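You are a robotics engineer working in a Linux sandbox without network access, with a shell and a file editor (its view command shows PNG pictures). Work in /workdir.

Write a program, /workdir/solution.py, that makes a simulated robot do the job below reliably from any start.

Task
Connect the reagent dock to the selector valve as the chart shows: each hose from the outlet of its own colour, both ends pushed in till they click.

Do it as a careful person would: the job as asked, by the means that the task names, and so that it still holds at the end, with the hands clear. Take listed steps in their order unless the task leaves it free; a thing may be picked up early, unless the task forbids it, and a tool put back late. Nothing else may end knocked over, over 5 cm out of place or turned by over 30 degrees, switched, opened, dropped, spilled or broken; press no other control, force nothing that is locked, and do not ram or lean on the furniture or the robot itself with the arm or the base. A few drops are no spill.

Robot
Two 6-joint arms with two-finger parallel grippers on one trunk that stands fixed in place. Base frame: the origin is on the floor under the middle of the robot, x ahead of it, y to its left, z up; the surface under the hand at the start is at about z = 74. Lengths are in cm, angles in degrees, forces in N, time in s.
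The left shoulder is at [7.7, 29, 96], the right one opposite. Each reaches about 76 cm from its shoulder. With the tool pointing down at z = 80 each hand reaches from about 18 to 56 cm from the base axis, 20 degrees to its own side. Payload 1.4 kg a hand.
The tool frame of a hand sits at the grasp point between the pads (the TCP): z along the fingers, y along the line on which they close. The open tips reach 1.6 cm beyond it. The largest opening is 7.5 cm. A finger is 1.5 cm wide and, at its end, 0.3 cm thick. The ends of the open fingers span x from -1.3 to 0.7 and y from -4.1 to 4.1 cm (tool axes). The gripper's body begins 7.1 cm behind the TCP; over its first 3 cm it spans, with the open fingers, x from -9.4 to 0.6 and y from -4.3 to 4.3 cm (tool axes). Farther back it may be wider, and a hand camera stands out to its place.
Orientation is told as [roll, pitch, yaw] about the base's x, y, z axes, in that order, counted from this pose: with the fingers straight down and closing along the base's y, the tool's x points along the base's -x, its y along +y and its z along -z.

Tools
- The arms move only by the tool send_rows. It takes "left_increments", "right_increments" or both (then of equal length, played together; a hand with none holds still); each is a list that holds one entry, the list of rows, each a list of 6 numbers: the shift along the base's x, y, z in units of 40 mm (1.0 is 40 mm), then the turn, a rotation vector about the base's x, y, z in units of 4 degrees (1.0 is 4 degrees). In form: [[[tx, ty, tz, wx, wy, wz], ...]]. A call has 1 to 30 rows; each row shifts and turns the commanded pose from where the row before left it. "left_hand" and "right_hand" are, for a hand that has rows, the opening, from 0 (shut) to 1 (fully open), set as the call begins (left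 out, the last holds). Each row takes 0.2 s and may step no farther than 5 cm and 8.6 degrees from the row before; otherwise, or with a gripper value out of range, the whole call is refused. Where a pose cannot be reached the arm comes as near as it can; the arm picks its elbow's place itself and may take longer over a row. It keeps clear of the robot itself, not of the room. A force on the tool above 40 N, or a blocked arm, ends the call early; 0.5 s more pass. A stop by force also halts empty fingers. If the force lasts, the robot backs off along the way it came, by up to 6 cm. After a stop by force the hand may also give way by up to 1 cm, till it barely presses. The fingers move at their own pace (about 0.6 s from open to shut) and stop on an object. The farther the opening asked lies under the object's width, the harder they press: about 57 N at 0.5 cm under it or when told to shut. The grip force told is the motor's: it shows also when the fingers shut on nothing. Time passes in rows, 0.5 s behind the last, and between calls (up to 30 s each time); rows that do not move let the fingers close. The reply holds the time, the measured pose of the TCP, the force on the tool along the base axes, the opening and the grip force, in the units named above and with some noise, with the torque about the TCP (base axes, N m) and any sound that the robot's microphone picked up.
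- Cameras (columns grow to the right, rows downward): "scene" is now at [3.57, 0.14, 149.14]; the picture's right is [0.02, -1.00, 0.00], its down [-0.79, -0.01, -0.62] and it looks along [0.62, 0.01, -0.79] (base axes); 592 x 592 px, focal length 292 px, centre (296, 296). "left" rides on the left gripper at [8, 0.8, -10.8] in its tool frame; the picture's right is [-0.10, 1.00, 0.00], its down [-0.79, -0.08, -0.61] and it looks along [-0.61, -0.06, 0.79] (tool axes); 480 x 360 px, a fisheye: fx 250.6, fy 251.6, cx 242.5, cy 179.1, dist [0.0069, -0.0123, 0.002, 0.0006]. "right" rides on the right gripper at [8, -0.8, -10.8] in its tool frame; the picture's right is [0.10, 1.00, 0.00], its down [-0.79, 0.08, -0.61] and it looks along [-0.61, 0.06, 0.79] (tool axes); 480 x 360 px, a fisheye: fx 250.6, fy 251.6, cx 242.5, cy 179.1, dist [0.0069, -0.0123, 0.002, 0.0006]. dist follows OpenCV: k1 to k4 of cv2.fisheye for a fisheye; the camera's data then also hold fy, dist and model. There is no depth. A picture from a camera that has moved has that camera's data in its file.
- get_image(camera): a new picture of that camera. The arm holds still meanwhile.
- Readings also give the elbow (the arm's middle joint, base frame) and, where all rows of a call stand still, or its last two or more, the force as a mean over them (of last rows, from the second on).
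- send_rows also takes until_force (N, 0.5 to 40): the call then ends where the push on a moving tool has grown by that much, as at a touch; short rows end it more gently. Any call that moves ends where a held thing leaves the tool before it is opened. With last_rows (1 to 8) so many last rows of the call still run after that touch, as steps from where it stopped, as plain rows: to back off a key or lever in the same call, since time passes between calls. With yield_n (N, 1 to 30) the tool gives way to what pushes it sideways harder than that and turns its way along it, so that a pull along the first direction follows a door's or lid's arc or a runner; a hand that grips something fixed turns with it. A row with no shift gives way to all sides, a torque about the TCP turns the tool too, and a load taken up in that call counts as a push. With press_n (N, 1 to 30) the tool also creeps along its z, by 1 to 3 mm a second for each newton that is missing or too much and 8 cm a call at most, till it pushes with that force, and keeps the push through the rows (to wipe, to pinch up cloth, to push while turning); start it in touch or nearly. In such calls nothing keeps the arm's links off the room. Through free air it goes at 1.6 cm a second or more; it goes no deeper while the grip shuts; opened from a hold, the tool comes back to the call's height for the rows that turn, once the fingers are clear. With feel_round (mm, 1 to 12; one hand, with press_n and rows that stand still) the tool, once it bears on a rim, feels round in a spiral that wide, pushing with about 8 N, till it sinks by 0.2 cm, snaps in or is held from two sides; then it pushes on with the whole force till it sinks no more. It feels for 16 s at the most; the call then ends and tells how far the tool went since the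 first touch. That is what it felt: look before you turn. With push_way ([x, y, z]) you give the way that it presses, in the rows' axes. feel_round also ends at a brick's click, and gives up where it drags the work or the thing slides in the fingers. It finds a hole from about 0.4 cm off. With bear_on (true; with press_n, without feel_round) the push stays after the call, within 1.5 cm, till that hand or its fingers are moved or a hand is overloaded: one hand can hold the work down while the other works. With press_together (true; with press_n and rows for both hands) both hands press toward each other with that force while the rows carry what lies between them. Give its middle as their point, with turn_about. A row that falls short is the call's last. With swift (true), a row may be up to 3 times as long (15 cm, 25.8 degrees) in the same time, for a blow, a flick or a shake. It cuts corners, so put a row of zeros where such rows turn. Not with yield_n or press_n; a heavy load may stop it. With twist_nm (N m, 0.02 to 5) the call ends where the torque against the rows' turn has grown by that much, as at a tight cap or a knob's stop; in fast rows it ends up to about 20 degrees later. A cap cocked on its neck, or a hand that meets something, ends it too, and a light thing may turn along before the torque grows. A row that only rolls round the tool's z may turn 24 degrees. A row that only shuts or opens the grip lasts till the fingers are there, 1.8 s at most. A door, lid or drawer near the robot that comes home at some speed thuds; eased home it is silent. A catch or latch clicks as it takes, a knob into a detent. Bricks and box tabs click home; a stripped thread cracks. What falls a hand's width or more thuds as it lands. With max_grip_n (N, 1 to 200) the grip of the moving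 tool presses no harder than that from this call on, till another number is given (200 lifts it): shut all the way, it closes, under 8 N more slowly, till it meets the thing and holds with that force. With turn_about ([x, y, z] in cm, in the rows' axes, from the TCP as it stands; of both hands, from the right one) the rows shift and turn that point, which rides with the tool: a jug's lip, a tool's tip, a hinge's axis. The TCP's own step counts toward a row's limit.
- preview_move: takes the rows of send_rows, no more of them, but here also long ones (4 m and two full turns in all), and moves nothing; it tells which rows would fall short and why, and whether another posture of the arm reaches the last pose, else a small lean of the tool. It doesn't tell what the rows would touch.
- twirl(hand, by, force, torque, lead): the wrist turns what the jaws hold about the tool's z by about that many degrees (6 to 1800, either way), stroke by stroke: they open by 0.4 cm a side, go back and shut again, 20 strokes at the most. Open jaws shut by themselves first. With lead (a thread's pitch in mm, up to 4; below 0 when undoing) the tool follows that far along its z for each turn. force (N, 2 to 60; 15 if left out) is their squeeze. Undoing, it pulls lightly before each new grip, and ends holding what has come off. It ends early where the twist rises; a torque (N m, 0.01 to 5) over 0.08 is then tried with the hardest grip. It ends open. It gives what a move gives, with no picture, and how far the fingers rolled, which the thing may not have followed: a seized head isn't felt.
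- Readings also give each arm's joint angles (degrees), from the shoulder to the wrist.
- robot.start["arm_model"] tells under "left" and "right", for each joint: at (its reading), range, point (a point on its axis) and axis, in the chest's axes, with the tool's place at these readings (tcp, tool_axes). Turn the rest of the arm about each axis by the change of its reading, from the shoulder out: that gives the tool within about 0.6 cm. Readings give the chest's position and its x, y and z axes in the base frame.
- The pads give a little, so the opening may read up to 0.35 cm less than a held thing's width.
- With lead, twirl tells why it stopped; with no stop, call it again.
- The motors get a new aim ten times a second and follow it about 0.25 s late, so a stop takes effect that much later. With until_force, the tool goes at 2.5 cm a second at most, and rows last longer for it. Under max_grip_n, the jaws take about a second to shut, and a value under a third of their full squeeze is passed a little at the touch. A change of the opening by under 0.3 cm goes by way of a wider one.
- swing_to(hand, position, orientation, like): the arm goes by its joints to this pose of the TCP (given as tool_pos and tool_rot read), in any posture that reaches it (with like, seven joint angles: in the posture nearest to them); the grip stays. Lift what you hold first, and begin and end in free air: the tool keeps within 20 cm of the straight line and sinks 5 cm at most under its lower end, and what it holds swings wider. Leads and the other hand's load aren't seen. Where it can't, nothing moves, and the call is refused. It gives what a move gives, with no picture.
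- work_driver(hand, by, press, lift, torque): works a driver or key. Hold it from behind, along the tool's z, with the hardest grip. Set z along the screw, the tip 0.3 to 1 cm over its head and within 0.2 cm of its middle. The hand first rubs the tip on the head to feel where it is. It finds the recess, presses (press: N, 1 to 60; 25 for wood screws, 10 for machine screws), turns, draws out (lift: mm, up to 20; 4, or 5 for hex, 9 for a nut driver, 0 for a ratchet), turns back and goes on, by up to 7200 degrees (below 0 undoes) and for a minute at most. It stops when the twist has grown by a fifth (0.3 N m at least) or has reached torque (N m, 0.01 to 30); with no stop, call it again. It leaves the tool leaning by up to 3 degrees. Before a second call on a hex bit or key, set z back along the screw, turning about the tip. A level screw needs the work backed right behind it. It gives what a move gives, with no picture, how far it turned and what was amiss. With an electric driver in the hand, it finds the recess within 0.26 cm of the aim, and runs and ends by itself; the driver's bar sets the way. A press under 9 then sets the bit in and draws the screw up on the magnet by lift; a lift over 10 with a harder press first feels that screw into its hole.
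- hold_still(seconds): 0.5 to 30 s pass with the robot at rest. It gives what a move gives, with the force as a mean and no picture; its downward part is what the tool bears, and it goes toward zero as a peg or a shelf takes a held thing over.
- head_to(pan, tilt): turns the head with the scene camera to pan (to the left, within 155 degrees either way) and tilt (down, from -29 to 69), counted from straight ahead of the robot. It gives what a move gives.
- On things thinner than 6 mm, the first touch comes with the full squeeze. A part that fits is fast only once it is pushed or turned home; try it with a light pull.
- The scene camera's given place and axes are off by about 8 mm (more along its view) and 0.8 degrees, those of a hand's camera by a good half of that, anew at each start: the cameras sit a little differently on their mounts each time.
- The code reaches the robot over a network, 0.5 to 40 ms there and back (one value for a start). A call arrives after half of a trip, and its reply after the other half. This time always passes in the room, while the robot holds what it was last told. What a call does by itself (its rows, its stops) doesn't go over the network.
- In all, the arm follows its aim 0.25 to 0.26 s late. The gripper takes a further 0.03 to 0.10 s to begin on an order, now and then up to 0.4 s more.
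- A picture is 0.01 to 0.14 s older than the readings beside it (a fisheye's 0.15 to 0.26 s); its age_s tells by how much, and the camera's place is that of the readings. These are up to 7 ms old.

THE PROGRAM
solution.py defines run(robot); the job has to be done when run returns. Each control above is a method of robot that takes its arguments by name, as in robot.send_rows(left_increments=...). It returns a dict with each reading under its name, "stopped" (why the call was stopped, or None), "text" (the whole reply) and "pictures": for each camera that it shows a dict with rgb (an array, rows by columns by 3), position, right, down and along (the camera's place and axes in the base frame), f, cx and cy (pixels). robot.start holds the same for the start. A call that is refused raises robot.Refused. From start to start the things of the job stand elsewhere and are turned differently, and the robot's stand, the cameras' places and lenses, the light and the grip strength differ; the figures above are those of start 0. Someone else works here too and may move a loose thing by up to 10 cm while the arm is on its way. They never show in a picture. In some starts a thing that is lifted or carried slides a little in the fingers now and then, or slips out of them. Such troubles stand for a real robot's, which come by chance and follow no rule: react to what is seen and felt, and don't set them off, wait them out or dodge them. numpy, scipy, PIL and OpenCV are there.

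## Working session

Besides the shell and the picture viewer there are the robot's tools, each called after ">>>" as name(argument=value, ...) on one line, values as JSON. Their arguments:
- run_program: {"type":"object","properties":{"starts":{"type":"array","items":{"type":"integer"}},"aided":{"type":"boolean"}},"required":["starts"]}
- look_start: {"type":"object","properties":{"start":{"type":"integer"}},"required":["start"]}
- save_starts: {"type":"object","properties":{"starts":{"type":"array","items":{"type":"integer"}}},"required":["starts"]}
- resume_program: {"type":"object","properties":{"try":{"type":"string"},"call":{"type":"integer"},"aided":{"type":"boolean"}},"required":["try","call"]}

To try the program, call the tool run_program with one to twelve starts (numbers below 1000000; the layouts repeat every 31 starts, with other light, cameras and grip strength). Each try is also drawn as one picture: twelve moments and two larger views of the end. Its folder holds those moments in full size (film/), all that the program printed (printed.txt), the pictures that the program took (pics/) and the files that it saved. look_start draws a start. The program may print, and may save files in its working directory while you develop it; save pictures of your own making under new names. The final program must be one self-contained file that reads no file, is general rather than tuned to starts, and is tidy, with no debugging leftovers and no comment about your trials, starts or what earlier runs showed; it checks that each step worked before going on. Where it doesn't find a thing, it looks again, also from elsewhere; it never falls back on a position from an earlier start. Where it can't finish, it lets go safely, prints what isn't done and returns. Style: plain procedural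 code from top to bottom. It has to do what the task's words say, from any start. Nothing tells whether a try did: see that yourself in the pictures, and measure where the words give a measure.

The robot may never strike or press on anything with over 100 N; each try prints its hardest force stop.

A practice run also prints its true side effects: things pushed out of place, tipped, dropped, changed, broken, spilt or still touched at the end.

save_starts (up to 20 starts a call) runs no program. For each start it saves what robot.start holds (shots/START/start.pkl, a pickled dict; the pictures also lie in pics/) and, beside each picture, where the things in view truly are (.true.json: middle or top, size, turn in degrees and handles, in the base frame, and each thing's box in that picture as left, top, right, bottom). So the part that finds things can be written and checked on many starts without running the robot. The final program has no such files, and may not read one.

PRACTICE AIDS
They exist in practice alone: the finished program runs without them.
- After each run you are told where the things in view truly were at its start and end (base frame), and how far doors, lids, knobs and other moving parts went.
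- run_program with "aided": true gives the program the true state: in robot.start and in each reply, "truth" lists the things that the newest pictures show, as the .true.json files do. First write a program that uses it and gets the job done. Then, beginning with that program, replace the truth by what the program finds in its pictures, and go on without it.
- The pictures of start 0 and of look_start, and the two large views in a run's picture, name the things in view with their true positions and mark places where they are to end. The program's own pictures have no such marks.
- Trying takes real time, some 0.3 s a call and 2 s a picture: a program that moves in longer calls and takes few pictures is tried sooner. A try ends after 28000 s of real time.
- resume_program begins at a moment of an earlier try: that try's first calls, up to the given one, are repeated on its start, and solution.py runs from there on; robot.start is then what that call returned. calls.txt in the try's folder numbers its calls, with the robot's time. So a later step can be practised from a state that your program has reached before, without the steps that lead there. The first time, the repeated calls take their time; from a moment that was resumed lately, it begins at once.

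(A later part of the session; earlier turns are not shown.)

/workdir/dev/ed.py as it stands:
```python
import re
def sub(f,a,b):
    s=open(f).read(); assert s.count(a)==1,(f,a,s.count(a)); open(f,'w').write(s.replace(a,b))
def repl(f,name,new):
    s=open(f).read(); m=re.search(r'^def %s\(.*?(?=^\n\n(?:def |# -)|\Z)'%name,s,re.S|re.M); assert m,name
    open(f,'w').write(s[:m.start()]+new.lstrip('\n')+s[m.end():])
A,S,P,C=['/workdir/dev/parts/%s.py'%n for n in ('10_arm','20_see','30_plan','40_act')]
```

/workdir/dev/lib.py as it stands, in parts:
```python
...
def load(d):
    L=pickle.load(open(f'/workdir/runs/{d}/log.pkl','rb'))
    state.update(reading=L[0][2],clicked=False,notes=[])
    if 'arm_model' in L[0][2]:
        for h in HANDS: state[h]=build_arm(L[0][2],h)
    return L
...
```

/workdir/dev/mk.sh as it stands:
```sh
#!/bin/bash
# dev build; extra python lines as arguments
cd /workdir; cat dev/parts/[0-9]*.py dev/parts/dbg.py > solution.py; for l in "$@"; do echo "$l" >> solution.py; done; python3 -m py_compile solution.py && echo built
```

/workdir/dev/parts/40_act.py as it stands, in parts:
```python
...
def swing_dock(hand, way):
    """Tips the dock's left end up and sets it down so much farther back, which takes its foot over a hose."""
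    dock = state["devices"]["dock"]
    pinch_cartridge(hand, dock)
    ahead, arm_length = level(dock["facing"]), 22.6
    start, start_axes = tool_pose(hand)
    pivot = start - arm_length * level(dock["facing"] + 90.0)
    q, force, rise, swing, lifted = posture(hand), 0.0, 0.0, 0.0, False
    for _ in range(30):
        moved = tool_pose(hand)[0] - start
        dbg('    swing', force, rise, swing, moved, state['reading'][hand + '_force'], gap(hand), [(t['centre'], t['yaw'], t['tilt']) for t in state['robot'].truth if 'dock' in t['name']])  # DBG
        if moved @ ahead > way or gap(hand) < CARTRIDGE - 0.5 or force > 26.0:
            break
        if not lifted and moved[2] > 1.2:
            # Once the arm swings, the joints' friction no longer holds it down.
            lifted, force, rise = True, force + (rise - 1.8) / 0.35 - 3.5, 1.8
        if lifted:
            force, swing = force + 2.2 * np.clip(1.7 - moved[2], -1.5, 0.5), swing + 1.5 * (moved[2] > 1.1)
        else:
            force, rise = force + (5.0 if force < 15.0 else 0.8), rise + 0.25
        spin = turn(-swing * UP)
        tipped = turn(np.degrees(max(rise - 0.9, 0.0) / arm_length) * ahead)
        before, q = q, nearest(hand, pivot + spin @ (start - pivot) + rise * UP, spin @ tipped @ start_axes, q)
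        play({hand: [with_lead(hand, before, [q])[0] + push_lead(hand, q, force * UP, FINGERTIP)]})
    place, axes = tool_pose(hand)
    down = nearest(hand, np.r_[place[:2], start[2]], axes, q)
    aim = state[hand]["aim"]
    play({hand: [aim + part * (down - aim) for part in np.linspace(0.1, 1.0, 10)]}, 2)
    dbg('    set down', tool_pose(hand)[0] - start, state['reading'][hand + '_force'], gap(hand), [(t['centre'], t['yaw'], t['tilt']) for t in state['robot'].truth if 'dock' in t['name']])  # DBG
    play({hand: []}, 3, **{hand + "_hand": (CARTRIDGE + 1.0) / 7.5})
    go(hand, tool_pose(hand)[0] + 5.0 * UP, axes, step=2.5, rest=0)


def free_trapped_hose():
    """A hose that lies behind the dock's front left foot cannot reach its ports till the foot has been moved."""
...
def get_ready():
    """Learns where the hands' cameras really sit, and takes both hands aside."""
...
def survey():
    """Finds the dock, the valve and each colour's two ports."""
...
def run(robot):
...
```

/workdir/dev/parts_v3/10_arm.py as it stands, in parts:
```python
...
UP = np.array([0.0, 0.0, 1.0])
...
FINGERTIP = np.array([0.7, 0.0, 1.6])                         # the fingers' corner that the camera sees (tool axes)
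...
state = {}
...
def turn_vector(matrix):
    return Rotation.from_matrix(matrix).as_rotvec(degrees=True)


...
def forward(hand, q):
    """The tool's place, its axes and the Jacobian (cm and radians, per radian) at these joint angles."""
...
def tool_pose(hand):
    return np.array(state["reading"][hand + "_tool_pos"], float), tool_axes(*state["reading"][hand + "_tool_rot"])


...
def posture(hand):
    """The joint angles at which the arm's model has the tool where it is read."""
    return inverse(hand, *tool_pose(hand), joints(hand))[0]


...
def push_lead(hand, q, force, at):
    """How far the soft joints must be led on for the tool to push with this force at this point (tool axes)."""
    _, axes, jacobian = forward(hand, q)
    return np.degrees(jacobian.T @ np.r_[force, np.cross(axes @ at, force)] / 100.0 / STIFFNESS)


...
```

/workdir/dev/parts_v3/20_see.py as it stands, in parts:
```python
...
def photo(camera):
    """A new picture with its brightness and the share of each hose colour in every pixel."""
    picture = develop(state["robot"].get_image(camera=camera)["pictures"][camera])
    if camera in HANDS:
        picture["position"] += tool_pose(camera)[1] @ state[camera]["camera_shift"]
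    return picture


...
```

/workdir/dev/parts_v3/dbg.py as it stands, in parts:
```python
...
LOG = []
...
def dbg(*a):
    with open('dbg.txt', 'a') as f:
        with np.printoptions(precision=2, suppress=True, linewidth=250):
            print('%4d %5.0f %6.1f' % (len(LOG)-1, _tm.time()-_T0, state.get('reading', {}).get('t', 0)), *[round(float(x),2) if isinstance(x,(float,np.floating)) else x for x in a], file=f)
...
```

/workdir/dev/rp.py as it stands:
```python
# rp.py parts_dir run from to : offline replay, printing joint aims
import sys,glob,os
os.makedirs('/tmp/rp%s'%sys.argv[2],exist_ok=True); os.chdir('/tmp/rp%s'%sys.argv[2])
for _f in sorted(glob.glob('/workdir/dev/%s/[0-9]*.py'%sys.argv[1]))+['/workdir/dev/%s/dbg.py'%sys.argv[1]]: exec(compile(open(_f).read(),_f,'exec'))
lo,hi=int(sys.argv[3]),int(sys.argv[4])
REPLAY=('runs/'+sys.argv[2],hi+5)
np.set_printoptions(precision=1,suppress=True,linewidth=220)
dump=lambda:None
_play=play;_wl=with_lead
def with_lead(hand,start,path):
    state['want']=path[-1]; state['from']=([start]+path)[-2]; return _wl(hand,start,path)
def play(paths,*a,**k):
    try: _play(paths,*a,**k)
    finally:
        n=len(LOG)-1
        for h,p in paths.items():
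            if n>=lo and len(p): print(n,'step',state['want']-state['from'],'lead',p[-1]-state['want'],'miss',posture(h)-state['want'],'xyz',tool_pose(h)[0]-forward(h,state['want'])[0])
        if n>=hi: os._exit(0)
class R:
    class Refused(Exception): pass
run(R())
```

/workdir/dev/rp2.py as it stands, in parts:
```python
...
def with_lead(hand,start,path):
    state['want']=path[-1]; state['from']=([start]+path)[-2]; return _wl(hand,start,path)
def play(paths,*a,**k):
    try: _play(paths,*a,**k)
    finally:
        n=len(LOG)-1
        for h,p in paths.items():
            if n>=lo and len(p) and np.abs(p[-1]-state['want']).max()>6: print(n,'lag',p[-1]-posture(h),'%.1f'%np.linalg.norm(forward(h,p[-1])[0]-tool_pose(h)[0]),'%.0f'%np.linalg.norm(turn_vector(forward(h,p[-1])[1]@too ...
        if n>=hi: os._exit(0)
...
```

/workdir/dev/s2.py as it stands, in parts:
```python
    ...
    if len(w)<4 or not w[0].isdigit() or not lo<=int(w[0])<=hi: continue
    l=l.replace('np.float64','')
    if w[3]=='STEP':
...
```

View /workdir/v/a.png

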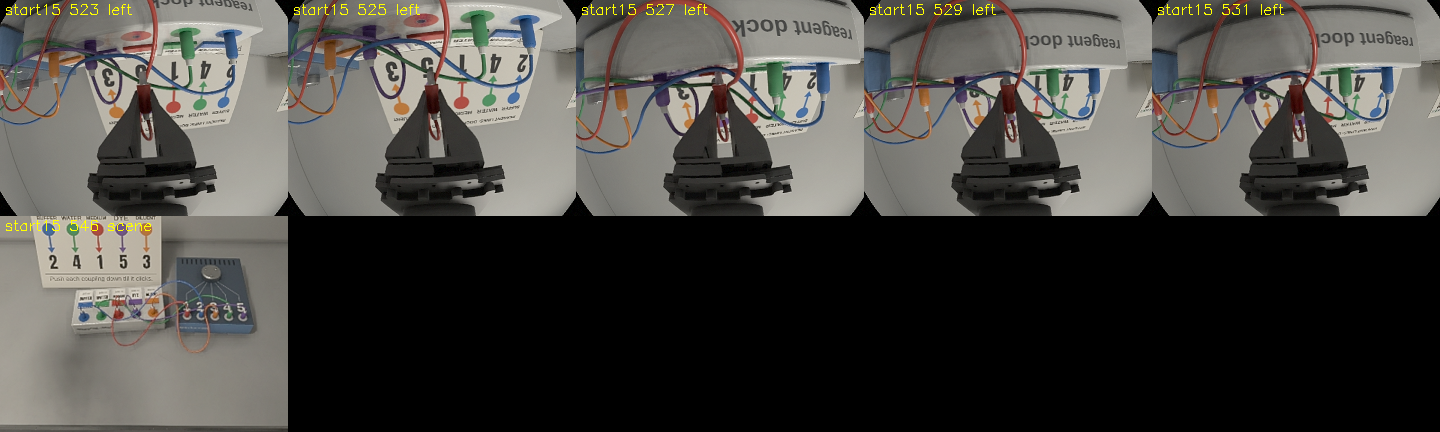

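```bash
cd /workdir; grep -n "swing\|set down\|TROUBLE\|UNDER" runs/037_start18/dbg.txt | cut -c1-200 | head -48; for d in $(ls -d runs/03[3-6]_start{7,13,21} 2>/dev/null); do echo $d; grep "swing\|set down\|UNDER" $d/dbg.txt | cut -c18-170 | head -24; done | tail -60
```

```text
6:  10    20   10.0 UNDER 3.42
18:  38    56   48.5     swing 0.0 0.0 0.0 [0. 0. 0.] [-11.5, -2.3, 9.4] 4.36 [([53.2, 24.8, 77.3], -85.0, 0)]
19:  39    57   49.5     swing 5.0 0.25 0.0 [ 0.12 -0.04  0.5 ] [1.2, -0.7, -7.7] 4.36 [([53.2, 24.8, 77.3], -85.0, 0)]
20:  40    58   50.3     swing 10.0 0.5 0.0 [0.17 0.01 0.69] [-0.4, -1.4, -14.3] 4.36 [([53.2, 24.8, 77.3], -85.0, 0)]
21:  41    58   51.0     swing 15.0 0.75 0.0 [ 0.24 -0.01  0.85] [-0.6, -1.4, -21.0] 4.36 [([53.2, 24.8, 77.3], -85.0, 0)]
22:  42    59   51.8     swing 15.8 1.0 0.0 [ 0.31 -0.15  0.92] [0.2, -0.6, -21.6] 4.36 [([53.2, 24.8, 77.4], -85.0, 0)]
23:  43    60   53.0 TROUBLE the arm was stopped: stopped in row 1 (left hand): the arm was blocked; the commanded pose is now the measured one
37:  76    99   95.2     swing 0.0 0.0 0.0 [0. 0. 0.] [-5.5, -0.8, 12.7] 4.38 [([53.2, 24.8, 77.3], -85.0, 0)]
38:  77   100   96.3     swing 5.0 0.25 0.0 [ 0.1  -0.11  0.57] [-1.6, -1.0, -9.9] 4.38 [([53.2, 24.8, 77.3], -85.0, 0)]
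39:  78   101   97.0     swing 10.0 0.5 0.0 [0.19 0.   0.76] [-2.3, 0.2, -15.5] 4.38 [([53.2, 24.8, 77.3], -85.0, 0)]
40:  79   102   97.8     swing 15.0 0.75 0.0 [ 0.26 -0.06  0.9 ] [-3.4, -0.8, -20.3] 4.38 [([53.2, 24.8, 77.4], -85.0, 0)]
41:  80   103   98.5     swing 15.8 1.0 0.0 [ 0.31 -0.13  1.01] [0.1, 0.9, -21.3] 4.38 [([53.2, 24.8, 77.4], -85.0, 0)]
42:  81   105   99.7 TROUBLE the arm was stopped: stopped in row 1 (left hand): the arm was blocked; the commanded pose is now the measured one
56: 115   139  142.8     swing 0.0 0.0 0.0 [0. 0. 0.] [-3.3, -1.4, 11.4] 4.35 [([53.1, 24.9, 77.3], -84.0, 0)]
57: 116   140  143.9     swing 5.0 0.25 0.0 [ 0.13 -0.03  0.49] [1.4, 0.2, -8.2] 4.35 [([53.1, 24.9, 77.3], -84.0, 0)]
58: 117   140  144.6     swing 10.0 0.5 0.0 [ 0.2  -0.01  0.69] [-0.4, 0.3, -14.1] 4.35 [([53.1, 24.9, 77.3], -84.0, 0)]
59: 118   141  145.3     swing 15.0 0.75 0.0 [0.29 0.08 0.88] [1.7, 0.0, -20.6] 4.35 [([53.1, 24.9, 77.3], -84.0, 0)]
60: 119   142  146.1     swing 15.8 1.0 0.0 [ 0.29 -0.02  0.94] [0.9, 0.1, -22.5] 4.35 [([53.1, 24.9, 77.4], -84.0, 0)]
61: 120   144  147.3 TROUBLE the arm was stopped: stopped in row 1 (left hand): the arm was blocked; the commanded pose is now the measured one
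70: 142   173  176.2 TROUBLE the fingers did not get the dock's cartridge
     swing 15.0 0.75 0.0 [0.25 0.12 0.22] [4.8, -0.2, -20.8] 4.39 [([55.4, 29.3, 77.4], -94.0, 0)]
runs/035_start13
 UNDER 2.93
     swing 0.0 0.0 0.0 [0. 0. 0.] [-1.2, 1.0, 10.9] 4.36 [([51.6, 30.5, 77.3], -90.0, 0)]
     swing 5.0 0.25 0.0 [ 0.12 -0.13  0.21] [1.9, 0.9, -10.9] 4.36 [([51.6, 30.5, 77.3], -90.0, 0)]
     swing 10.0 0.5 0.0 [ 0.16 -0.12  0.33] [-0.7, -1.7, -17.6] 4.36 [([51.6, 30.5, 77.3], -90.0, 0)]
     swing 15.0 0.75 0.0 [ 0.22 -0.08  0.39] [1.5, 0.1, -21.4] 4.36 [([51.6, 30.5, 77.4], -90.0, 0)]
     swing 15.8 1.0 0.0 [ 0.25 -0.18  0.48] [0.4, -0.3, -23.1] 4.36 [([51.5, 30.5, 77.4], -90.0, 0)]
     swing 16.6 1.25 0.0 [ 0.23 -0.2   0.68] [4.4, 1.0, -23.3] 4.36 [([51.5, 30.5, 77.5], -90.0, 1)]
     swing 17.4 1.5 0.0 [ 0.26 -0.35  1.04] [2.9, 0.5, -24.1] 4.36 [([51.5, 30.4, 77.7], -90.0, 2)]
     swing 18.2 1.75 0.0 [ 0.26 -0.34  1.3 ] [4.1, 0.6, -24.6] 4.36 [([51.5, 30.4, 77.8], -90.0, 2)]
     swing 15.44 1.8 1.5 [ 0.31 -0.54  1.43] [-12.8, -4.3, -17.1] 4.36 [([51.6, 30.3, 78.0], -90.0, 3)]
     swing 16.03 1.8 3.0 [ 0.73 -0.44  1.79] [-15.7, -5.8, -17.1] 4.36 [([51.8, 30.4, 78.1], -91.0, 4)]
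     swing 15.83 1.8 4.5 [ 1.2  -0.42  1.84] [-16.3, -4.7, -16.1] 4.36 [([52.1, 30.4, 78.2], -92.0, 4)]
     swing 15.53 1.8 6.0 [ 1.88 -0.51  1.91] [-16.2, -3.5, -15.6] 4.36 [([52.5, 30.5, 78.2], -94.0, 4)]
     swing 15.06 1.8 7.5 [ 2.42 -0.53  1.9 ] [-17.9, -5.5, -14.5] 4.36 [([52.8, 30.5, 78.2], -95.0, 4)]
     swing 14.62 1.8 9.0 [ 2.96 -0.56  1.93] [-17.8, -4.2, -13.4] 4.36 [([53.1, 30.6, 78.2], -97.0, 4)]
     swing 14.12 1.8 10.5 [ 3.4  -0.57  1.88] [-17.0, -4.3, -14.1] 4.36 [([53.3, 30.6, 78.2], -98.0, 4)]
     swing 13.72 1.8 12.0 [ 4.04 -0.57  1.82] [-18.3, -4.5, -14.4] 4.36 [([53.7, 30.6, 78.1], -99.0, 4)]
     set down [ 3.66 -0.06  0.34] [7.2, 4.7, 3.5] 4.36 [([53.6, 30.9, 77.3], -99.0, 0)]
runs/035_start21
 UNDER 2.21
     swing 0.0 0.0 0.0 [0. 0. 0.] [-2.8, -0.8, 11.3] 4.35 [([52.3, 23.6, 77.3], -88.0, 0)]
     swing 5.0 0.25 0.0 [ 0.12 -0.03  0.27] [-1.9, -0.1, -10.6] 4.35 [([52.3, 23.6, 77.3], -88.0, 0)]
     swing 10.0 0.5 0.0 [0.18 0.   0.34] [-2.1, -0.4, -17.4] 4.35 [([52.3, 23.6, 77.3], -88.0, 0)]
     swing 15.0 0.75 0.0 [ 0.24 -0.02  0.48] [-2.9, -1.9, -22.9] 4.35 [([52.3, 23.6, 77.4], -88.0, 0)]
     swing 15.8 1.0 0.0 [ 0.28 -0.12  0.65] [-2.5, -0.8, -22.4] 4.35 [([52.3, 23.6, 77.4], -88.0, 0)]
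     swing 16.6 1.25 0.0 [ 0.29 -0.16  0.7 ] [2.8, 0.4, -22.8] 4.35 [([52.3, 23.6, 77.5], -88.0, 0)]
     swing 17.4 1.5 0.0 [ 0.31 -0.24  1.03] [0.0, -0.6, -24.9] 4.35 [([52.3, 23.5, 77.6], -88.0, 1)]
     swing 18.2 1.75 0.0 [ 0.31 -0.26  1.22] [0.0, -0.9, -24.4] 4.35 [([52.3, 23.5, 77.7], -88.0, 2)]
     swing 15.61 1.8 1.5 [ 0.25 -0.21  1.26] [-13.7, -2.9, -16.5] 4.35 [([52.3, 23.5, 77.8], -88.0, 2)]
     swing 16.58 1.8 3.0 [ 0.76 -0.26  1.56] [-15.7, -3.6, -18.2] 4.35 [([52.6, 23.5, 78.0], -89.0, 3)]
     swing 16.89 1.8 4.5 [ 1.33 -0.32  1.75] [-13.3, -4.1, -17.2] 4.35 [([52.9, 23.5, 78.1], -90.0, 3)]
     swing 16.78 1.8 6.0 [ 2.01 -0.35  1.9 ] [-16.2, -3.5, -16.3] 4.35 [([53.2, 23.5, 78.2], -92.0, 4)]
     swing 16.34 1.8 7.5 [ 2.52 -0.47  1.91] [-17.9, -3.6, -15.4] 4.35 [([53.5, 23.4, 78.2], -93.0, 4)]
     swing 15.88 1.8 9.0 [ 3.15 -0.51  1.97] [-15.4, -3.3, -15.8] 4.35 [([53.9, 23.4, 78.2], -95.0, 4)]
     swing 15.28 1.8 10.5 [ 3.74 -0.6   1.95] [-17.2, -4.7, -15.7] 4.35 [([54.2, 23.3, 78.2], -97.0, 4)]
     swing 14.73 1.8 12.0 [ 4.23 -0.69  1.93] [-18.2, -3.1, -14.3] 4.35 [([54.5, 23.3, 78.2], -98.0, 4)]
     set down [ 3.98 -0.45  0.36] [6.9, 2.7, 3.2] 4.35 [([54.4, 23.5, 77.3], -98.0, 0)]
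runs/035_start7
 UNDER 3.79
     swing 0.0 0.0 0.0 [0. 0. 0.] [-3.0, -0.3, 11.7] 4.36 [([53.7, 29.6, 77.3], -86.0, 0)]
     swing 5.0 0.25 0.0 [0.14 0.01 0.09] [2.5, 0.8, -12.3] 4.36 [([53.7, 29.6, 77.3], -86.0, 0)]
     swing 10.0 0.5 0.0 [0.18 0.04 0.13] [3.6, 1.1, -17.4] 4.36 [([53.7, 29.6, 77.3], -86.0, 0)]
     swing 15.0 0.75 0.0 [0.11 0.09 0.24] [0.6, -1.1, -22.4] 4.36 [([53.6, 29.6, 77.4], -85.0, 0)]
     swing 15.8 1.0 0.0 [0.07 0.05 0.32] [2.2, 0.2, -22.3] 4.36 [([53.5, 29.6, 77.4], -85.0, 0)]
     swing 16.6 1.25 0.0 [ 0.04 -0.07  0.8 ] [3.0, 0.4, -23.6] 4.36 [([53.5, 29.5, 77.7], -85.0, 1)]
     swing 17.4 1.5 0.0 [ 0.04 -0.12  1.05] [1.9, 0.3, -23.5] 4.36 [([53.5, 29.5, 77.8], -85.0, 2)]
     swing 18.2 1.75 0.0 [ 0.04 -0.21  1.45] [4.6, -0.1, -23.4] 4.36 [([53.5, 29.4, 78.0], -85.0, 3)]
     swing 15.11 1.8 1.5 [ 0.04 -0.16  1.65] [-15.2, -5.1, -15.9] 4.36 [([53.5, 29.4, 78.1], -85.0, 3)]
     swing 15.22 1.8 3.0 [ 0.41 -0.13  1.81] [-17.2, -4.4, -15.9] 4.36 [([53.7, 29.4, 78.2], -86.0, 4)]
     swing 14.98 1.8 4.5 [ 0.82 -0.16  1.88] [-17.4, -5.0, -15.2] 4.36 [([54.0, 29.4, 78.2], -87.0, 4)]
     swing 14.58 1.8 6.0 [ 1.46 -0.16  1.94] [-17.9, -4.6, -14.4] 4.36 [([54.3, 29.4, 78.2], -88.0, 4)]
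     swing 14.05 1.8 7.5 [ 2.05 -0.25  1.98] [-18.3, -3.7, -15.1] 4.36 [([54.6, 29.4, 78.3], -90.0, 4)]
     swing 13.44 1.8 9.0 [ 2.57 -0.33  1.93] [-18.5, -3.8, -13.8] 4.36 [([54.9, 29.4, 78.2], -91.0, 4)]
     swing 12.93 1.8 10.5 [ 3.04 -0.41  1.81] [-17.5, -4.0, -13.6] 4.36 [([55.1, 29.3, 78.1], -92.0, 4)]
     swing 12.69 1.8 12.0 [ 3.51 -0.49  1.72] [-17.8, -4.3, -13.5] 4.36 [([55.4, 29.3, 78.1], -93.0, 3)]
     swing 12.64 1.8 13.5 [ 4.1  -0.54  1.62] [-19.1, -3.6, -12.9] 4.36 [([55.7, 29.2, 78.0], -95.0, 3)]
     swing 12.82 1.8 15.0 [ 4.73 -0.6   1.57] [-22.5, -3.7, -12.5] 4.36 [([56.0, 29.2, 78.0], -96.0, 3)]
     set down [ 4.37 -0.34  0.45] [2.8, 0.8, 2.5] 4.36 [([56.0, 29.4, 77.3], -96.0, 0)]
```

```bash
cd /workdir; python3 dev/rp.py parts_v3 037_start18 38 43 2>&1 | tail -8; python3 - <<'EOF'
import pickle,numpy as np
L=pickle.load(open('/workdir/runs/037_start18/log.pkl','rb'))
for i in range(37,45):
    n,k,r=L[i]; print(i,n,r.get('left_joint angles'),r.get('left_tool_pos'),r.get('left_tool_rot'),np.round(np.sum(k.get('left_increments',[[[0]*6]])[0],0)*4,1), len(k.get('left_increments',[[]])[0]))
print(L[0][2]['arm_model']['left']['range'])
EOF
```

```text
37 send_rows [-6.0, 32.1, 0.0, 105.0, 6.6, 90.7, -5.2] [53.41, 35.58, 82.48] [4.5, -35.9, -0.5] [0. 0. 0. 0. 0. 0.] 5
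38 get_image None None None [0 0 0 0 0 0] 0
39 send_rows [-5.9, 31.6, 0.0, 104.8, 7.2, 90.7, -5.2] [53.53, 35.54, 82.98] [4.5, -36.2, -0.6] [ 1.9 -0.1  6.3 -0.1 -7.  -0. ] 2
40 send_rows [-6.0, 31.4, 0.0, 104.7, 7.2, 90.7, -5.3] [53.58, 35.59, 83.17] [4.6, -36.4, -0.6] [ 1.9  0.2  3.2  0.8 -5.9  0.1] 1
41 send_rows [-5.9, 31.3, 0.0, 104.5, 7.3, 90.8, -5.3] [53.65, 35.57, 83.33] [4.8, -36.6, -0.7] [ 1.6  0.2  3.4  0.8 -5.9  0.1] 1
42 send_rows [-5.7, 31.2, 0.0, 104.5, 7.4, 91.0, -5.3] [53.72, 35.43, 83.4] [5.0, -36.6, -1.0] [ 0.2 -0.   0.8  1.2 -0.8  0.4] 1
43 send_rows [-5.6, 31.7, 0.0, 104.8, 7.5, 90.9, -5.0] [53.38, 35.33, 82.8] [4.5, -35.8, -0.6] [ 0.2 -0.   0.8  1.  -0.9  0.1] 1
44 send_rows [-5.7, 31.7, 0.0, 104.8, 7.5, 91.3, -5.1] [53.37, 35.51, 82.78] [5.0, -35.7, -0.6] [0. 0. 0. 0. 0. 0.] 4
[[-148.0, 173.0], [-88.0, 118.0], [0.0, 0.0], [2.0, 175.0], [-88.0, 88.0], [2.0, 178.0], [-118.0, 118.0]]
```

```bash
cd /workdir; cat > /tmp/e.py <<'EOF'
exec(open('/workdir/dev/ed.py').read())
sub(C,'''    q, force, rise, swing, lifted = posture(hand), 0.0, 0.0, 0.0, False
    for _ in range(30):
        moved = tool_pose(hand)[0] - start
''','''    q, force, rise, swing, play_taken, lifted = posture(hand), 0.0, 0.0, 0.0, 0.0, False
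    for _ in range(30):
        moved = tool_pose(hand)[0] - start
        play_taken = moved[2] if force <= 15.0 and not lifted else play_taken
        height = moved[2] - play_taken
''')
sub(C,'if not lifted and moved[2] > 1.2:','if not lifted and height > 0.75:')
sub(C,'np.clip(1.7 - moved[2], -1.5, 0.5), swing + 1.5 * (moved[2] > 1.1)','np.clip(1.3 - height, -1.5, 0.5), swing + 1.5 * (height > 0.7)')
sub(C,'''        play({hand: [with_lead(hand, before, [q])[0] + push_lead(hand, q, force * UP, FINGERTIP)]})
''','''        aim = with_lead(hand, before, [q])[0]
        if not lifted:
            # The wrist does the lifting; the shoulder only has to hold, and its friction helps with that.
            aim[1] = q[1] + 0.6 * state[hand]["band"][0, 1]
        play({hand: [aim + push_lead(hand, q, force * UP, FINGERTIP)]})
''')
EOF
python3 /tmp/e.py; cat > dev/x6.py <<'EOF'
def work():
    get_ready(); survey(); free_trapped_hose()
    photo('scene')
EOF
dev/mk.sh "$(cat dev/x6.py)"
```

```text
built
```

>>> run_program(starts=[18,7,13,21], aided=true)

```text
start 18: the program ran to its end; ended at 205 s after 170 calls; force stops 0; side effects: none; picture: runs/040_start18/film.png
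truly, at the start (base frame, cm): blue hose middle [31.7, 12.0, 74.3]; blue coupling middle [32.0, 39.3, 74.7], turned 1.0 degrees; blue coupling middle [32.0, -15.3, 74.6], turned 0.0 degrees; green hose middle [38.6, -0.6, 74.3]; green coupling middle [39.9, 26.7, 74.7], turned -1.0 degrees; green coupling middle [37.7, -27.8, 74.6], turned -2.0 degrees; red hose middle [27.5, 3.8, 74.3]; red coupling middle [28.2, 31.0, 74.7], turned 0.0 degrees; red coupling middle [27.4, -23.5, 74.6], turned -1.0 degrees; purple hose middle [45.6, 17.3, 74.3]; purple coupling middle [49.1, 44.3, 74.6], turned -5.0 degrees; purple coupling middle [42.4, -9.7, 74.6], turned -7.0 degrees; orange hose middle [35.1, 11.0, 74.3]; orange coupling middle [35.4, 38.3, 74.7], turned 1.0 degrees; orange coupling middle [35.4, -16.3, 74.6], turned 0.0 degrees; reagent dock middle [53.2, 24.8, 77.3], turned -85.0 degrees
truly, at the end (base frame, cm): blue hose middle [31.7, 12.0, 74.3]; blue coupling middle [32.0, 39.3, 74.7], turned 1.0 degrees; blue coupling middle [32.0, -15.3, 74.6], turned 0.0 degrees; green hose middle [38.6, -0.6, 74.3]; green coupling middle [39.9, 26.7, 74.7], turned -1.0 degrees; green coupling middle [37.7, -27.8, 74.6], turned -2.0 degrees; red hose middle [27.5, 3.8, 74.3]; red coupling middle [28.2, 31.0, 74.7], turned 0.0 degrees; red coupling middle [27.4, -23.5, 74.6], turned -1.0 degrees; purple hose middle [45.6, 17.3, 74.3]; purple coupling middle [49.1, 44.3, 74.6], turned -5.0 degrees; purple coupling middle [42.4, -9.7, 74.6], turned -7.0 degrees; orange hose middle [35.1, 11.0, 74.3]; orange coupling middle [35.4, 38.3, 74.7], turned 1.0 degrees; orange coupling middle [35.4, -16.3, 74.6], turned 0.0 degrees; head block middle [30.0, 62.6, 74.7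], turned -90.0 degrees
Trying again: the arm was stopped: stopped in row 1 (left hand): the arm was blocked; the commanded pose is now the measured one
Trying again: the arm was stopped: stopped in row 1 (left hand): the arm was blocked; the commanded pose is now the measured one
Trying again: the arm was stopped: stopped in row 1 (left hand): the arm was blocked; the commanded pose is now the measured one
Trying again: the arm was stopped: stopped in row 1 (left hand): the arm was blocked; the commanded pose is now the measured one
The purple hose stays caught under the dock, and is left alone.

start 7: the program ran to its end; ended at 81 s after 71 calls; force stops 0; side effects: none; picture: runs/040_start7/film.png
truly, at the start (base frame, cm): blue hose middle [31.7, 17.0, 74.3]; blue coupling middle [32.0, 44.3, 74.7], turned 1.0 degrees; blue coupling middle [32.0, -10.3, 74.6], turned 0.0 degrees; green hose middle [41.1, 5.5, 74.3]; green coupling middle [40.3, 32.7, 74.7], turned 3.0 degrees; green coupling middle [42.3, -21.7, 74.6], turned 2.0 degrees; red hose middle [25.3, 10.0, 74.3]; red coupling middle [27.9, 37.2, 74.7], turned -4.0 degrees; red coupling middle [23.2, -17.1, 74.6], turned -5.0 degrees; purple hose middle [46.4, 23.3, 74.3]; purple coupling middle [50.3, 50.3, 74.7], turned -7.0 degrees; purple coupling middle [46.8, -3.5, 74.6], turned 12.0 degrees; orange hose middle [36.8, 14.6, 74.3]; orange coupling middle [38.0, 41.9, 74.7], turned -1.0 degrees; orange coupling middle [36.1, -12.6, 74.6], turned -2.0 degrees; reagent dock middle [53.7, 29.6, 77.3], turned -86.0 degrees
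truly, at the end (base frame, cm): blue hose middle [31.7, 17.0, 74.3]; blue coupling middle [32.0, 44.3, 74.7], turned 1.0 degrees; blue coupling middle [32.0, -10.3, 74.6], turned 0.0 degrees; green hose middle [41.1, 5.5, 74.3]; green coupling middle [40.3, 32.7, 74.7], turned 3.0 degrees; green coupling middle [42.3, -21.7, 74.6], turned 2.0 degrees; red hose middle [25.3, 10.0, 74.3]; red coupling middle [27.9, 37.2, 74.7], turned -4.0 degrees; red coupling middle [23.2, -17.1, 74.6], turned -5.0 degrees; purple hose middle [46.4, 23.3, 74.3]; purple coupling middle [50.3, 50.3, 74.7], turned -6.0 degrees; purple coupling middle [46.8, -3.5, 74.6], turned 12.0 degrees; orange hose middle [36.8, 14.6, 74.3]; orange coupling middle [38.0, 41.9, 74.7], turned -1.0 degrees; orange coupling middle [36.1, -12.6, 74.6], turned -2.0 degrees; reagent dock middle [56.1, 29.2, 77.3], turned -96.0 degrees

start 13: the program ran to its end; ended at 73 s after 65 calls; force stops 0; side effects: none; picture: runs/040_start13/film.png
truly, at the start (base frame, cm): blue hose middle [31.6, 17.0, 74.4]; blue coupling middle [32.0, 44.3, 74.7], turned 1.0 degrees; blue coupling middle [32.0, -10.2, 74.6], turned 0.0 degrees; green hose middle [38.5, 8.2, 74.3]; green coupling middle [37.7, 35.5, 74.7], turned 2.0 degrees; green coupling middle [40.1, -19.0, 74.6], turned 3.0 degrees; red hose middle [26.3, 7.8, 74.3]; red coupling middle [27.9, 35.0, 74.7], turned -2.0 degrees; red coupling middle [25.4, -19.4, 74.6], turned -4.0 degrees; purple hose middle [45.6, 21.8, 74.2]; purple coupling middle [48.4, 48.9, 74.7], turned -10.0 degrees; purple coupling middle [43.3, -5.3, 74.6], turned -5.0 degrees; orange hose middle [31.8, 18.8, 74.3]; orange coupling middle [38.5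, 44.9, 74.7], turned -13.0 degrees; orange coupling middle [33.6, -5.1, 74.7], turned 42.0 degrees; reagent dock middle [51.6, 30.5, 77.3], turned -90.0 degrees
truly, at the end (base frame, cm): blue hose middle [31.6, 17.0, 74.4]; blue coupling middle [32.0, 44.3, 74.7], turned 1.0 degrees; blue coupling middle [32.0, -10.2, 74.6], turned 0.0 degrees; green hose middle [38.5, 8.2, 74.3]; green coupling middle [37.7, 35.5, 74.7], turned 2.0 degrees; green coupling middle [40.1, -19.0, 74.6], turned 3.0 degrees; red hose middle [26.3, 7.8, 74.3]; red coupling middle [27.9, 35.0, 74.7], turned -2.0 degrees; red coupling middle [25.4, -19.4, 74.6], turned -4.0 degrees; purple hose middle [45.7, 23.0, 74.3]; purple coupling middle [48.7, 50.1, 74.6], turned -5.0 degrees; purple coupling middle [43.4, -4.1, 74.6], turned -5.0 degrees; orange hose middle [31.8, 18.8, 74.3]; orange coupling middle [38.5, 44.9, 74.7], turned -13.0 degrees; orange coupling middle [33.6, -5.1, 74.7], turned 42.0 degrees; reagent dock middle [53.8, 30.6, 77.3], turned -100.0 degrees

start 21: the program ran to its end; ended at 75 s after 67 calls; force stops 0; side effects: none; picture: runs/040_start21/film.png
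truly, at the start (base frame, cm): blue hose middle [30.3, 16.7, 74.3]; blue coupling middle [30.0, 43.8, 74.7], turned 2.0 degrees; blue coupling middle [32.3, -10.4, 74.7], turned 3.0 degrees; green hose middle [42.2, 18.8, 74.3]; green coupling middle [48.2, 45.4, 74.7], turned -14.0 degrees; green coupling middle [36.8, -7.8, 74.6], turned -6.0 degrees; red hose middle [32.5, -2.7, 74.4]; red coupling middle [28.0, 23.7, 74.7], turned -4.0 degrees; red coupling middle [36.8, -29.2, 74.6], turned -1.0 degrees; purple hose middle [41.2, 15.1, 74.3]; purple coupling middle [41.2, 41.5, 74.6], turned 166.0 degrees; purple coupling middle [40.8, -11.1, 74.7], turned 158.0 degrees; orange hose middle [32.2, 4.8, 74.3]; orange coupling middle [34.8, 31.6, 74.7], turned 7.0 degrees; orange coupling middle [27.5, -21.6, 74.6], turned -1.0 degrees; reagent dock middle [52.3, 23.6, 77.3], turned -88.0 degrees
truly, at the end (base frame, cm): blue hose middle [30.3, 16.7, 74.3]; blue coupling middle [30.0, 43.8, 74.7], turned 2.0 degrees; blue coupling middle [32.3, -10.4, 74.7], turned 3.0 degrees; green hose middle [42.2, 18.8, 74.3]; green coupling middle [48.2, 45.4, 74.7], turned -13.0 degrees; green coupling middle [36.8, -7.8, 74.6], turned -6.0 degrees; red hose middle [32.5, -2.7, 74.4]; red coupling middle [28.0, 23.7, 74.7], turned -4.0 degrees; red coupling middle [36.8, -29.2, 74.6], turned -1.0 degrees; purple hose middle [41.2, 15.1, 74.3]; purple coupling middle [41.2, 41.5, 74.6], turned 166.0 degrees; purple coupling middle [40.8, -11.1, 74.7], turned 158.0 degrees; orange hose middle [32.2, 4.8, 74.3]; orange coupling middle [34.8, 31.6, 74.7], turned 7.0 degrees; orange coupling middle [27.5, -21.6, 74.6], turned -1.0 degrees; head block middle [30.0, 62.6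, 74.7], turned -90.0 degrees
```

```bash
cd /workdir; for d in runs/040_*; do echo $d; grep "swing\|set down\|UNDER\|TROUBLE" $d/dbg.txt | cut -c22-150 | sed 's/np.float64//g' | head -24; done
```

```text
runs/040_start13
ER 2.93
 swing 0.0 0.0 0.0 [0. 0. 0.] [-1.0, 1.8, 11.9] 4.35 [([51.6, 30.5, 77.3], -90.0, 0)]
 swing 5.0 0.25 0.0 [ 0.07 -0.02  0.15] [-5.2, -1.2, -5.0] 4.35 [([51.6, 30.5, 77.3], -90.0, 0)]
 swing 10.0 0.5 0.0 [0.13 0.   0.23] [-8.2, -3.1, -11.7] 4.35 [([51.6, 30.5, 77.3], -90.0, 0)]
 swing 15.0 0.75 0.0 [0.19 0.08 0.32] [-6.3, -2.7, -15.6] 4.35 [([51.6, 30.5, 77.3], -90.0, 0)]
 swing 15.8 1.0 0.0 [ 0.22 -0.08  0.34] [-4.7, -0.4, -16.7] 4.35 [([51.6, 30.5, 77.4], -90.0, 0)]
 swing 16.6 1.25 0.0 [ 0.21 -0.07  0.36] [0.5, 2.5, -17.4] 4.35 [([51.6, 30.5, 77.4], -90.0, 0)]
 swing 17.4 1.5 0.0 [ 0.22 -0.05  0.38] [-1.8, 1.9, -18.7] 4.35 [([51.6, 30.5, 77.4], -90.0, 0)]
 swing 18.2 1.75 0.0 [ 0.27 -0.07  0.52] [-1.3, 2.8, -19.6] 4.35 [([51.6, 30.5, 77.4], -90.0, 0)]
 swing 19.0 2.0 0.0 [ 0.28 -0.21  0.87] [-0.9, 2.1, -19.6] 4.35 [([51.6, 30.4, 77.6], -90.0, 1)]
 swing 19.8 2.25 0.0 [ 0.3  -0.28  1.14] [-1.8, 1.1, -20.6] 4.35 [([51.6, 30.4, 77.8], -90.0, 2)]
 swing 18.64 1.8 1.5 [ 0.44 -0.19  1.49] [-11.6, -4.4, -19.2] 4.36 [([51.7, 30.4, 78.0], -90.0, 3)]
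 swing 18.93 1.8 3.0 [ 1.14 -0.41  2.37] [-15.5, -4.4, -17.5] 4.36 [([52.1, 30.3, 78.4], -92.0, 5)]
 swing 17.28 1.8 4.5 [ 1.64 -0.37  2.38] [-16.6, -5.6, -14.2] 4.35 [([52.3, 30.4, 78.5], -94.0, 5)]
 swing 15.61 1.8 6.0 [ 2.1  -0.5   2.38] [-16.9, -3.8, -12.5] 4.35 [([52.6, 30.5, 78.5], -95.0, 5)]
 swing 13.93 1.8 7.5 [ 2.59 -0.43  2.11] [-15.9, -3.3, -12.8] 4.35 [([52.9, 30.6, 78.3], -96.0, 4)]
 swing 12.86 1.8 9.0 [ 2.89 -0.39  1.84] [-17.4, -3.3, -12.3] 4.35 [([53.0, 30.6, 78.2], -97.0, 4)]
 swing 12.37 1.8 10.5 [ 3.26 -0.4   1.7 ] [-16.8, -2.6, -11.3] 4.35 [([53.3, 30.6, 78.1], -98.0, 3)]
 swing 12.2 1.8 12.0 [ 3.7  -0.41  1.56] [-16.9, -2.8, -12.6] 4.35 [([53.5, 30.5, 78.0], -99.0, 3)]
 swing 12.33 1.8 13.5 [ 4.24 -0.54  1.42] [-18.2, -4.3, -12.9] 4.35 [([53.8, 30.5, 77.9], -100.0, 2)]
 set down [ 4.06 -0.21  0.37] [4.0, 3.3, 2.2] 4.35 [([53.8, 30.6, 77.3], -100.0, 0)]
runs/040_start18
ER 3.42
 swing 0.0 0.0 0.0 [0. 0. 0.] [-4.8, -0.7, 11.6] 4.4 [([53.2, 24.8, 77.3], -85.0, 0)]
 swing 5.0 0.25 0.0 [ 0.04 -0.04  0.34] [-9.9, -2.2, -5.7] 4.4 [([53.2, 24.8, 77.3], -85.0, 0)]
 swing 10.0 0.5 0.0 [ 0.11 -0.03  0.52] [-9.6, -1.6, -9.9] 4.4 [([53.2, 24.8, 77.3], -85.0, 0)]
 swing 15.0 0.75 0.0 [ 0.24 -0.03  0.69] [-8.7, -0.5, -14.1] 4.4 [([53.2, 24.8, 77.3], -85.0, 0)]
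 swing 15.8 1.0 0.0 [ 0.24 -0.11  0.75] [-10.0, -0.8, -16.4] 4.4 [([53.2, 24.8, 77.4], -85.0, 0)]
 swing 16.6 1.25 0.0 [ 0.28 -0.14  0.85] [-8.0, 1.6, -17.5] 4.4 [([53.2, 24.8, 77.4], -85.0, 0)]
UBLE the arm was stopped: stopped in row 1 (left hand): the arm was blocked; the commanded pose is now the measured one
 swing 0.0 0.0 0.0 [0. 0. 0.] [-2.8, -0.6, 12.4] 4.39 [([53.2, 24.9, 77.3], -85.0, 0)]
 swing 5.0 0.25 0.0 [0.03 0.03 0.33] [-7.9, -1.8, -5.7] 4.39 [([53.2, 24.9, 77.3], -85.0, 0)]
 swing 10.0 0.5 0.0 [0.14 0.01 0.49] [-8.3, -0.9, -9.0] 4.39 [([53.2, 24.9, 77.3], -85.0, 0)]
 swing 15.0 0.75 0.0 [0.19 0.05 0.7 ] [-9.3, -2.3, -15.7] 4.39 [([53.2, 24.9, 77.3], -85.0, 0)]
 swing 15.8 1.0 0.0 [ 0.25 -0.07  0.75] [-7.6, 0.6, -16.8] 4.39 [([53.2, 24.9, 77.4], -85.0, 0)]
 swing 16.6 1.25 0.0 [ 0.26 -0.08  0.8 ] [-6.2, 1.3, -16.3] 4.39 [([53.2, 24.8, 77.4], -85.0, 0)]
 swing 17.4 1.5 0.0 [ 0.34 -0.12  1.04] [-6.6, 0.3, -17.6] 4.39 [([53.2, 24.8, 77.5], -85.0, 1)]
UBLE the arm was stopped: stopped in row 1 (left hand): the arm was blocked; the commanded pose is now the measured one
 swing 0.0 0.0 0.0 [0. 0. 0.] [-3.5, -0.3, 12.9] 4.36 [([53.1, 24.9, 77.3], -85.0, 0)]
 swing 5.0 0.25 0.0 [0.03 0.07 0.32] [-7.8, -1.6, -3.9] 4.36 [([53.1, 24.9, 77.3], -85.0, 0)]
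 swing 10.0 0.5 0.0 [0.09 0.12 0.52] [-8.0, -1.0, -9.1] 4.36 [([53.1, 24.9, 77.3], -85.0, 0)]
 swing 15.0 0.75 0.0 [0.19 0.16 0.7 ] [-5.0, -1.5, -13.1] 4.36 [([53.1, 24.9, 77.3], -85.0, 0)]
 swing 15.8 1.0 0.0 [0.18 0.02 0.76] [-7.3, -1.1, -15.5] 4.36 [([53.1, 24.9, 77.3], -85.0, 0)]
 swing 16.6 1.25 0.0 [0.26 0.   0.8 ] [-6.6, -0.3, -18.1] 4.36 [([53.1, 24.9, 77.4], -85.0, 0)]
UBLE the arm was stopped: stopped in row 1 (left hand): the arm was blocked; the commanded pose is now the measured one
 swing 0.0 0.0 0.0 [0. 0. 0.] [-4.1, -0.6, 11.9] 4.36 [([53.1, 24.9, 77.3], -85.0, 0)]
runs/040_start21
ER 2.21
 swing 0.0 0.0 0.0 [0. 0. 0.] [1.1, 0.6, 11.0] 4.35 [([52.3, 23.6, 77.3], -88.0, 0)]
 swing 5.0 0.25 0.0 [ 0.09 -0.06  0.18] [-7.7, -0.3, -5.7] 4.35 [([52.3, 23.6, 77.3], -88.0, 0)]
 swing 10.0 0.5 0.0 [ 0.17 -0.04  0.28] [-7.3, -1.3, -10.6] 4.35 [([52.3, 23.6, 77.3], -88.0, 0)]
 swing 15.0 0.75 0.0 [ 0.24 -0.04  0.39] [-4.9, -0.5, -16.5] 4.35 [([52.3, 23.6, 77.3], -88.0, 0)]
 swing 15.8 1.0 0.0 [ 0.27 -0.11  0.41] [-5.0, -0.5, -17.6] 4.35 [([52.3, 23.6, 77.4], -88.0, 0)]
 swing 16.6 1.25 0.0 [ 0.29 -0.11  0.45] [-3.9, 1.0, -18.4] 4.35 [([52.3, 23.6, 77.4], -88.0, 0)]
 swing 17.4 1.5 0.0 [ 0.3  -0.15  0.6 ] [-4.3, 1.4, -18.6] 4.35 [([52.3, 23.6, 77.4], -88.0, 0)]
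 swing 18.2 1.75 0.0 [ 0.35 -0.2   0.76] [-3.6, 1.7, -19.1] 4.35 [([52.3, 23.6, 77.5], -88.0, 1)]
 swing 19.0 2.0 0.0 [ 0.41 -0.25  1.02] [-0.5, 1.9, -20.0] 4.35 [([52.3, 23.5, 77.6], -88.0, 1)]
 swing 19.8 2.25 0.0 [ 0.42 -0.33  1.23] [-1.9, 0.9, -21.3] 4.35 [([52.3, 23.5, 77.8], -88.0, 2)]
 swing 18.6 1.8 1.5 [ 0.46 -0.19  1.26] [-9.0, -3.2, -19.6] 4.35 [([52.4, 23.5, 77.8], -88.0, 2)]
 swing 19.54 1.8 3.0 [ 1.14 -0.52  2.04] [-13.8, -4.4, -19.4] 4.36 [([52.7, 23.3, 78.2], -90.0, 4)]
 swing 18.77 1.8 4.5 [ 1.59 -0.61  2.3 ] [-16.5, -5.4, -18.4] 4.35 [([53.0, 23.2, 78.3], -91.0, 4)]
 swing 17.43 1.8 6.0 [ 2.08 -0.68  2.32] [-17.4, -4.2, -16.8] 4.35 [([53.3, 23.2, 78.4], -92.0, 5)]
 swing 16.05 1.8 7.5 [ 2.64 -0.74  2.29] [-16.7, -3.0, -15.1] 4.35 [([53.6, 23.1, 78.4], -94.0, 4)]
 swing 14.73 1.8 9.0 [ 3.15 -0.75  2.13] [-16.6, -3.4, -14.3] 4.35 [([53.9, 23.1, 78.3], -95.0, 4)]
 swing 13.76 1.8 10.5 [ 3.6  -0.77  1.87] [-16.6, -2.5, -13.6] 4.35 [([54.1, 23.1, 78.1], -96.0, 3)]
 swing 13.36 1.8 12.0 [ 4.02 -0.87  1.79] [-16.6, -3.7, -13.8] 4.35 [([54.4, 23.1, 78.1], -97.0, 3)]
 swing 13.14 1.8 13.5 [ 4.57 -0.99  1.68] [-16.9, -2.2, -14.1] 4.35 [([54.7, 23.0, 78.0], -98.0, 3)]
 set down [ 4.3  -0.83  0.38] [6.6, 1.9, 3.4] 4.35 [([54.6, 23.2, 77.3], -98.0, 0)]
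runs/040_start7
ER 3.79
 swing 0.0 0.0 0.0 [0. 0. 0.] [-2.6, 0.2, 10.4] 4.37 [([53.7, 29.6, 77.3], -86.0, 0)]
 swing 5.0 0.25 0.0 [0.08 0.12 0.05] [-10.1, -3.4, -5.4] 4.37 [([53.7, 29.6, 77.3], -86.0, 0)]
 swing 10.0 0.5 0.0 [0.14 0.1  0.09] [-5.6, -1.7, -10.5] 4.37 [([53.7, 29.6, 77.3], -86.0, 0)]
 swing 15.0 0.75 0.0 [0.23 0.   0.13] [-3.2, 0.1, -16.5] 4.37 [([53.7, 29.6, 77.3], -86.0, 0)]
 swing 15.8 1.0 0.0 [ 0.25 -0.01  0.2 ] [-4.1, -0.2, -17.6] 4.37 [([53.7, 29.6, 77.4], -86.0, 0)]
 swing 16.6 1.25 0.0 [ 0.27 -0.05  0.31] [-2.4, 1.3, -17.6] 4.37 [([53.7, 29.5, 77.4], -86.0, 0)]
 swing 17.4 1.5 0.0 [ 0.29 -0.05  0.42] [-2.8, 0.5, -18.7] 4.37 [([53.7, 29.5, 77.5], -86.0, 1)]
 swing 18.2 1.75 0.0 [ 0.3  -0.09  0.53] [-1.1, 2.1, -19.2] 4.37 [([53.7, 29.5, 77.5], -86.0, 1)]
 swing 19.0 2.0 0.0 [ 0.29 -0.16  0.82] [-0.4, 2.3, -18.6] 4.37 [([53.7, 29.5, 77.7], -86.0, 2)]
 swing 19.8 2.25 0.0 [ 0.3  -0.21  1.06] [0.2, 1.4, -19.8] 4.37 [([53.7, 29.4, 77.8], -86.0, 2)]
 swing 18.4 1.8 1.5 [ 0.31 -0.11  1.27] [-10.1, -5.2, -18.7] 4.37 [([53.7, 29.4, 77.9], -86.0, 3)]
 swing 18.75 1.8 3.0 [ 0.55 -0.22  1.72] [-14.6, -5.3, -18.2] 4.37 [([53.8, 29.3, 78.1], -86.0, 4)]
 swing 18.11 1.8 4.5 [ 1.19 -0.34  2.23] [-18.4, -5.1, -17.1] 4.37 [([54.1, 29.3, 78.4], -88.0, 5)]
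 swing 16.35 1.8 6.0 [ 1.57 -0.35  2.28] [-17.2, -5.0, -14.8] 4.37 [([54.4, 29.3, 78.4], -89.0, 5)]
 swing 14.48 1.8 7.5 [ 2.28 -0.45  2.12] [-17.5, -4.2, -12.9] 4.37 [([54.7, 29.3, 78.3], -90.0, 4)]
 swing 12.97 1.8 9.0 [ 2.75 -0.5   1.77] [-17.3, -3.9, -12.6] 4.37 [([55.0, 29.3, 78.1], -92.0, 3)]
 swing 12.22 1.8 10.5 [ 3.25 -0.52  1.5 ] [-18.9, -3.8, -11.6] 4.38 [([55.3, 29.3, 77.9], -93.0, 3)]
 swing 12.06 1.8 12.0 [ 3.67 -0.57  1.36] [-18.6, -3.8, -12.8] 4.37 [([55.5, 29.2, 77.9], -94.0, 2)]
 swing 12.22 1.8 13.5 [ 4.3  -0.65  1.21] [-18.1, -4.5, -13.1] 4.37 [([55.8, 29.2, 77.8], -95.0, 2)]
 swing 12.7 1.8 15.0 [ 4.83 -0.79  1.27] [-19.7, -4.2, -14.1] 4.37 [([56.1, 29.1, 77.8], -96.0, 2)]
 set down [ 4.5  -0.63  0.47] [-0.2, 0.3, 1.2] 4.37 [([56.1, 29.2, 77.3], -96.0, 0)]
```

```bash
cd /workdir; cat > dev/lag.py <<'EOF'
# lag.py parts_dir run to : offline replay, printing lags for big-lag calls
import sys,glob,os
os.makedirs('/tmp/rp%s'%sys.argv[2],exist_ok=True); os.chdir('/tmp/rp%s'%sys.argv[2])
for _f in sorted(glob.glob('/workdir/dev/%s/[0-9]*.py'%sys.argv[1]))+['/workdir/dev/%s/dbg.py'%sys.argv[1]]: exec(compile(open(_f).read(),_f,'exec'))
hi=int(sys.argv[3])
REPLAY=('runs/'+sys.argv[2],hi+5)
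np.set_printoptions(precision=1,suppress=True,linewidth=220)
dump=lambda:None
_play=play
def play(paths,*a,**k):
    pre={h:(posture(h),tool_pose(h)) for h in paths}; t0=state['reading']['t']; bad=''
    try: _play(paths,*a,**k)
    except Trouble: bad='BLOCK'; raise
    finally:
        n=len(LOG)-1
        for h,p in paths.items():
            if len(p):
                P,R,_=forward(h,p[-1]); q,(pp,rr)=pre[h] if bad else (posture(h),tool_pose(h))
                if np.linalg.norm(P-pp)>10.5 and (not bad or len(p)==1): print(n,'dt %.1f'%(state['reading']['t']-t0),'lag',P-pp,'%.1f'%np.linalg.norm(P-pp),'rot %.1f'%np.linalg.norm(turn_vector(R@rr.T)),'joint',p[-1]-q,'aim',p[-1],bad)
        if n>=hi: os._exit(0)
class R:
    class Refused(Exception): pass
run(R())
EOF
(python3 dev/lag.py parts 040_start18 125 > /tmp/a18 2>&1 &  python3 dev/lag.py parts 040_start21 56 > /tmp/a21 2>&1; wait); cat /tmp/a18 /tmp/a21 | cut -c1-200
```

```text
(no output)
```

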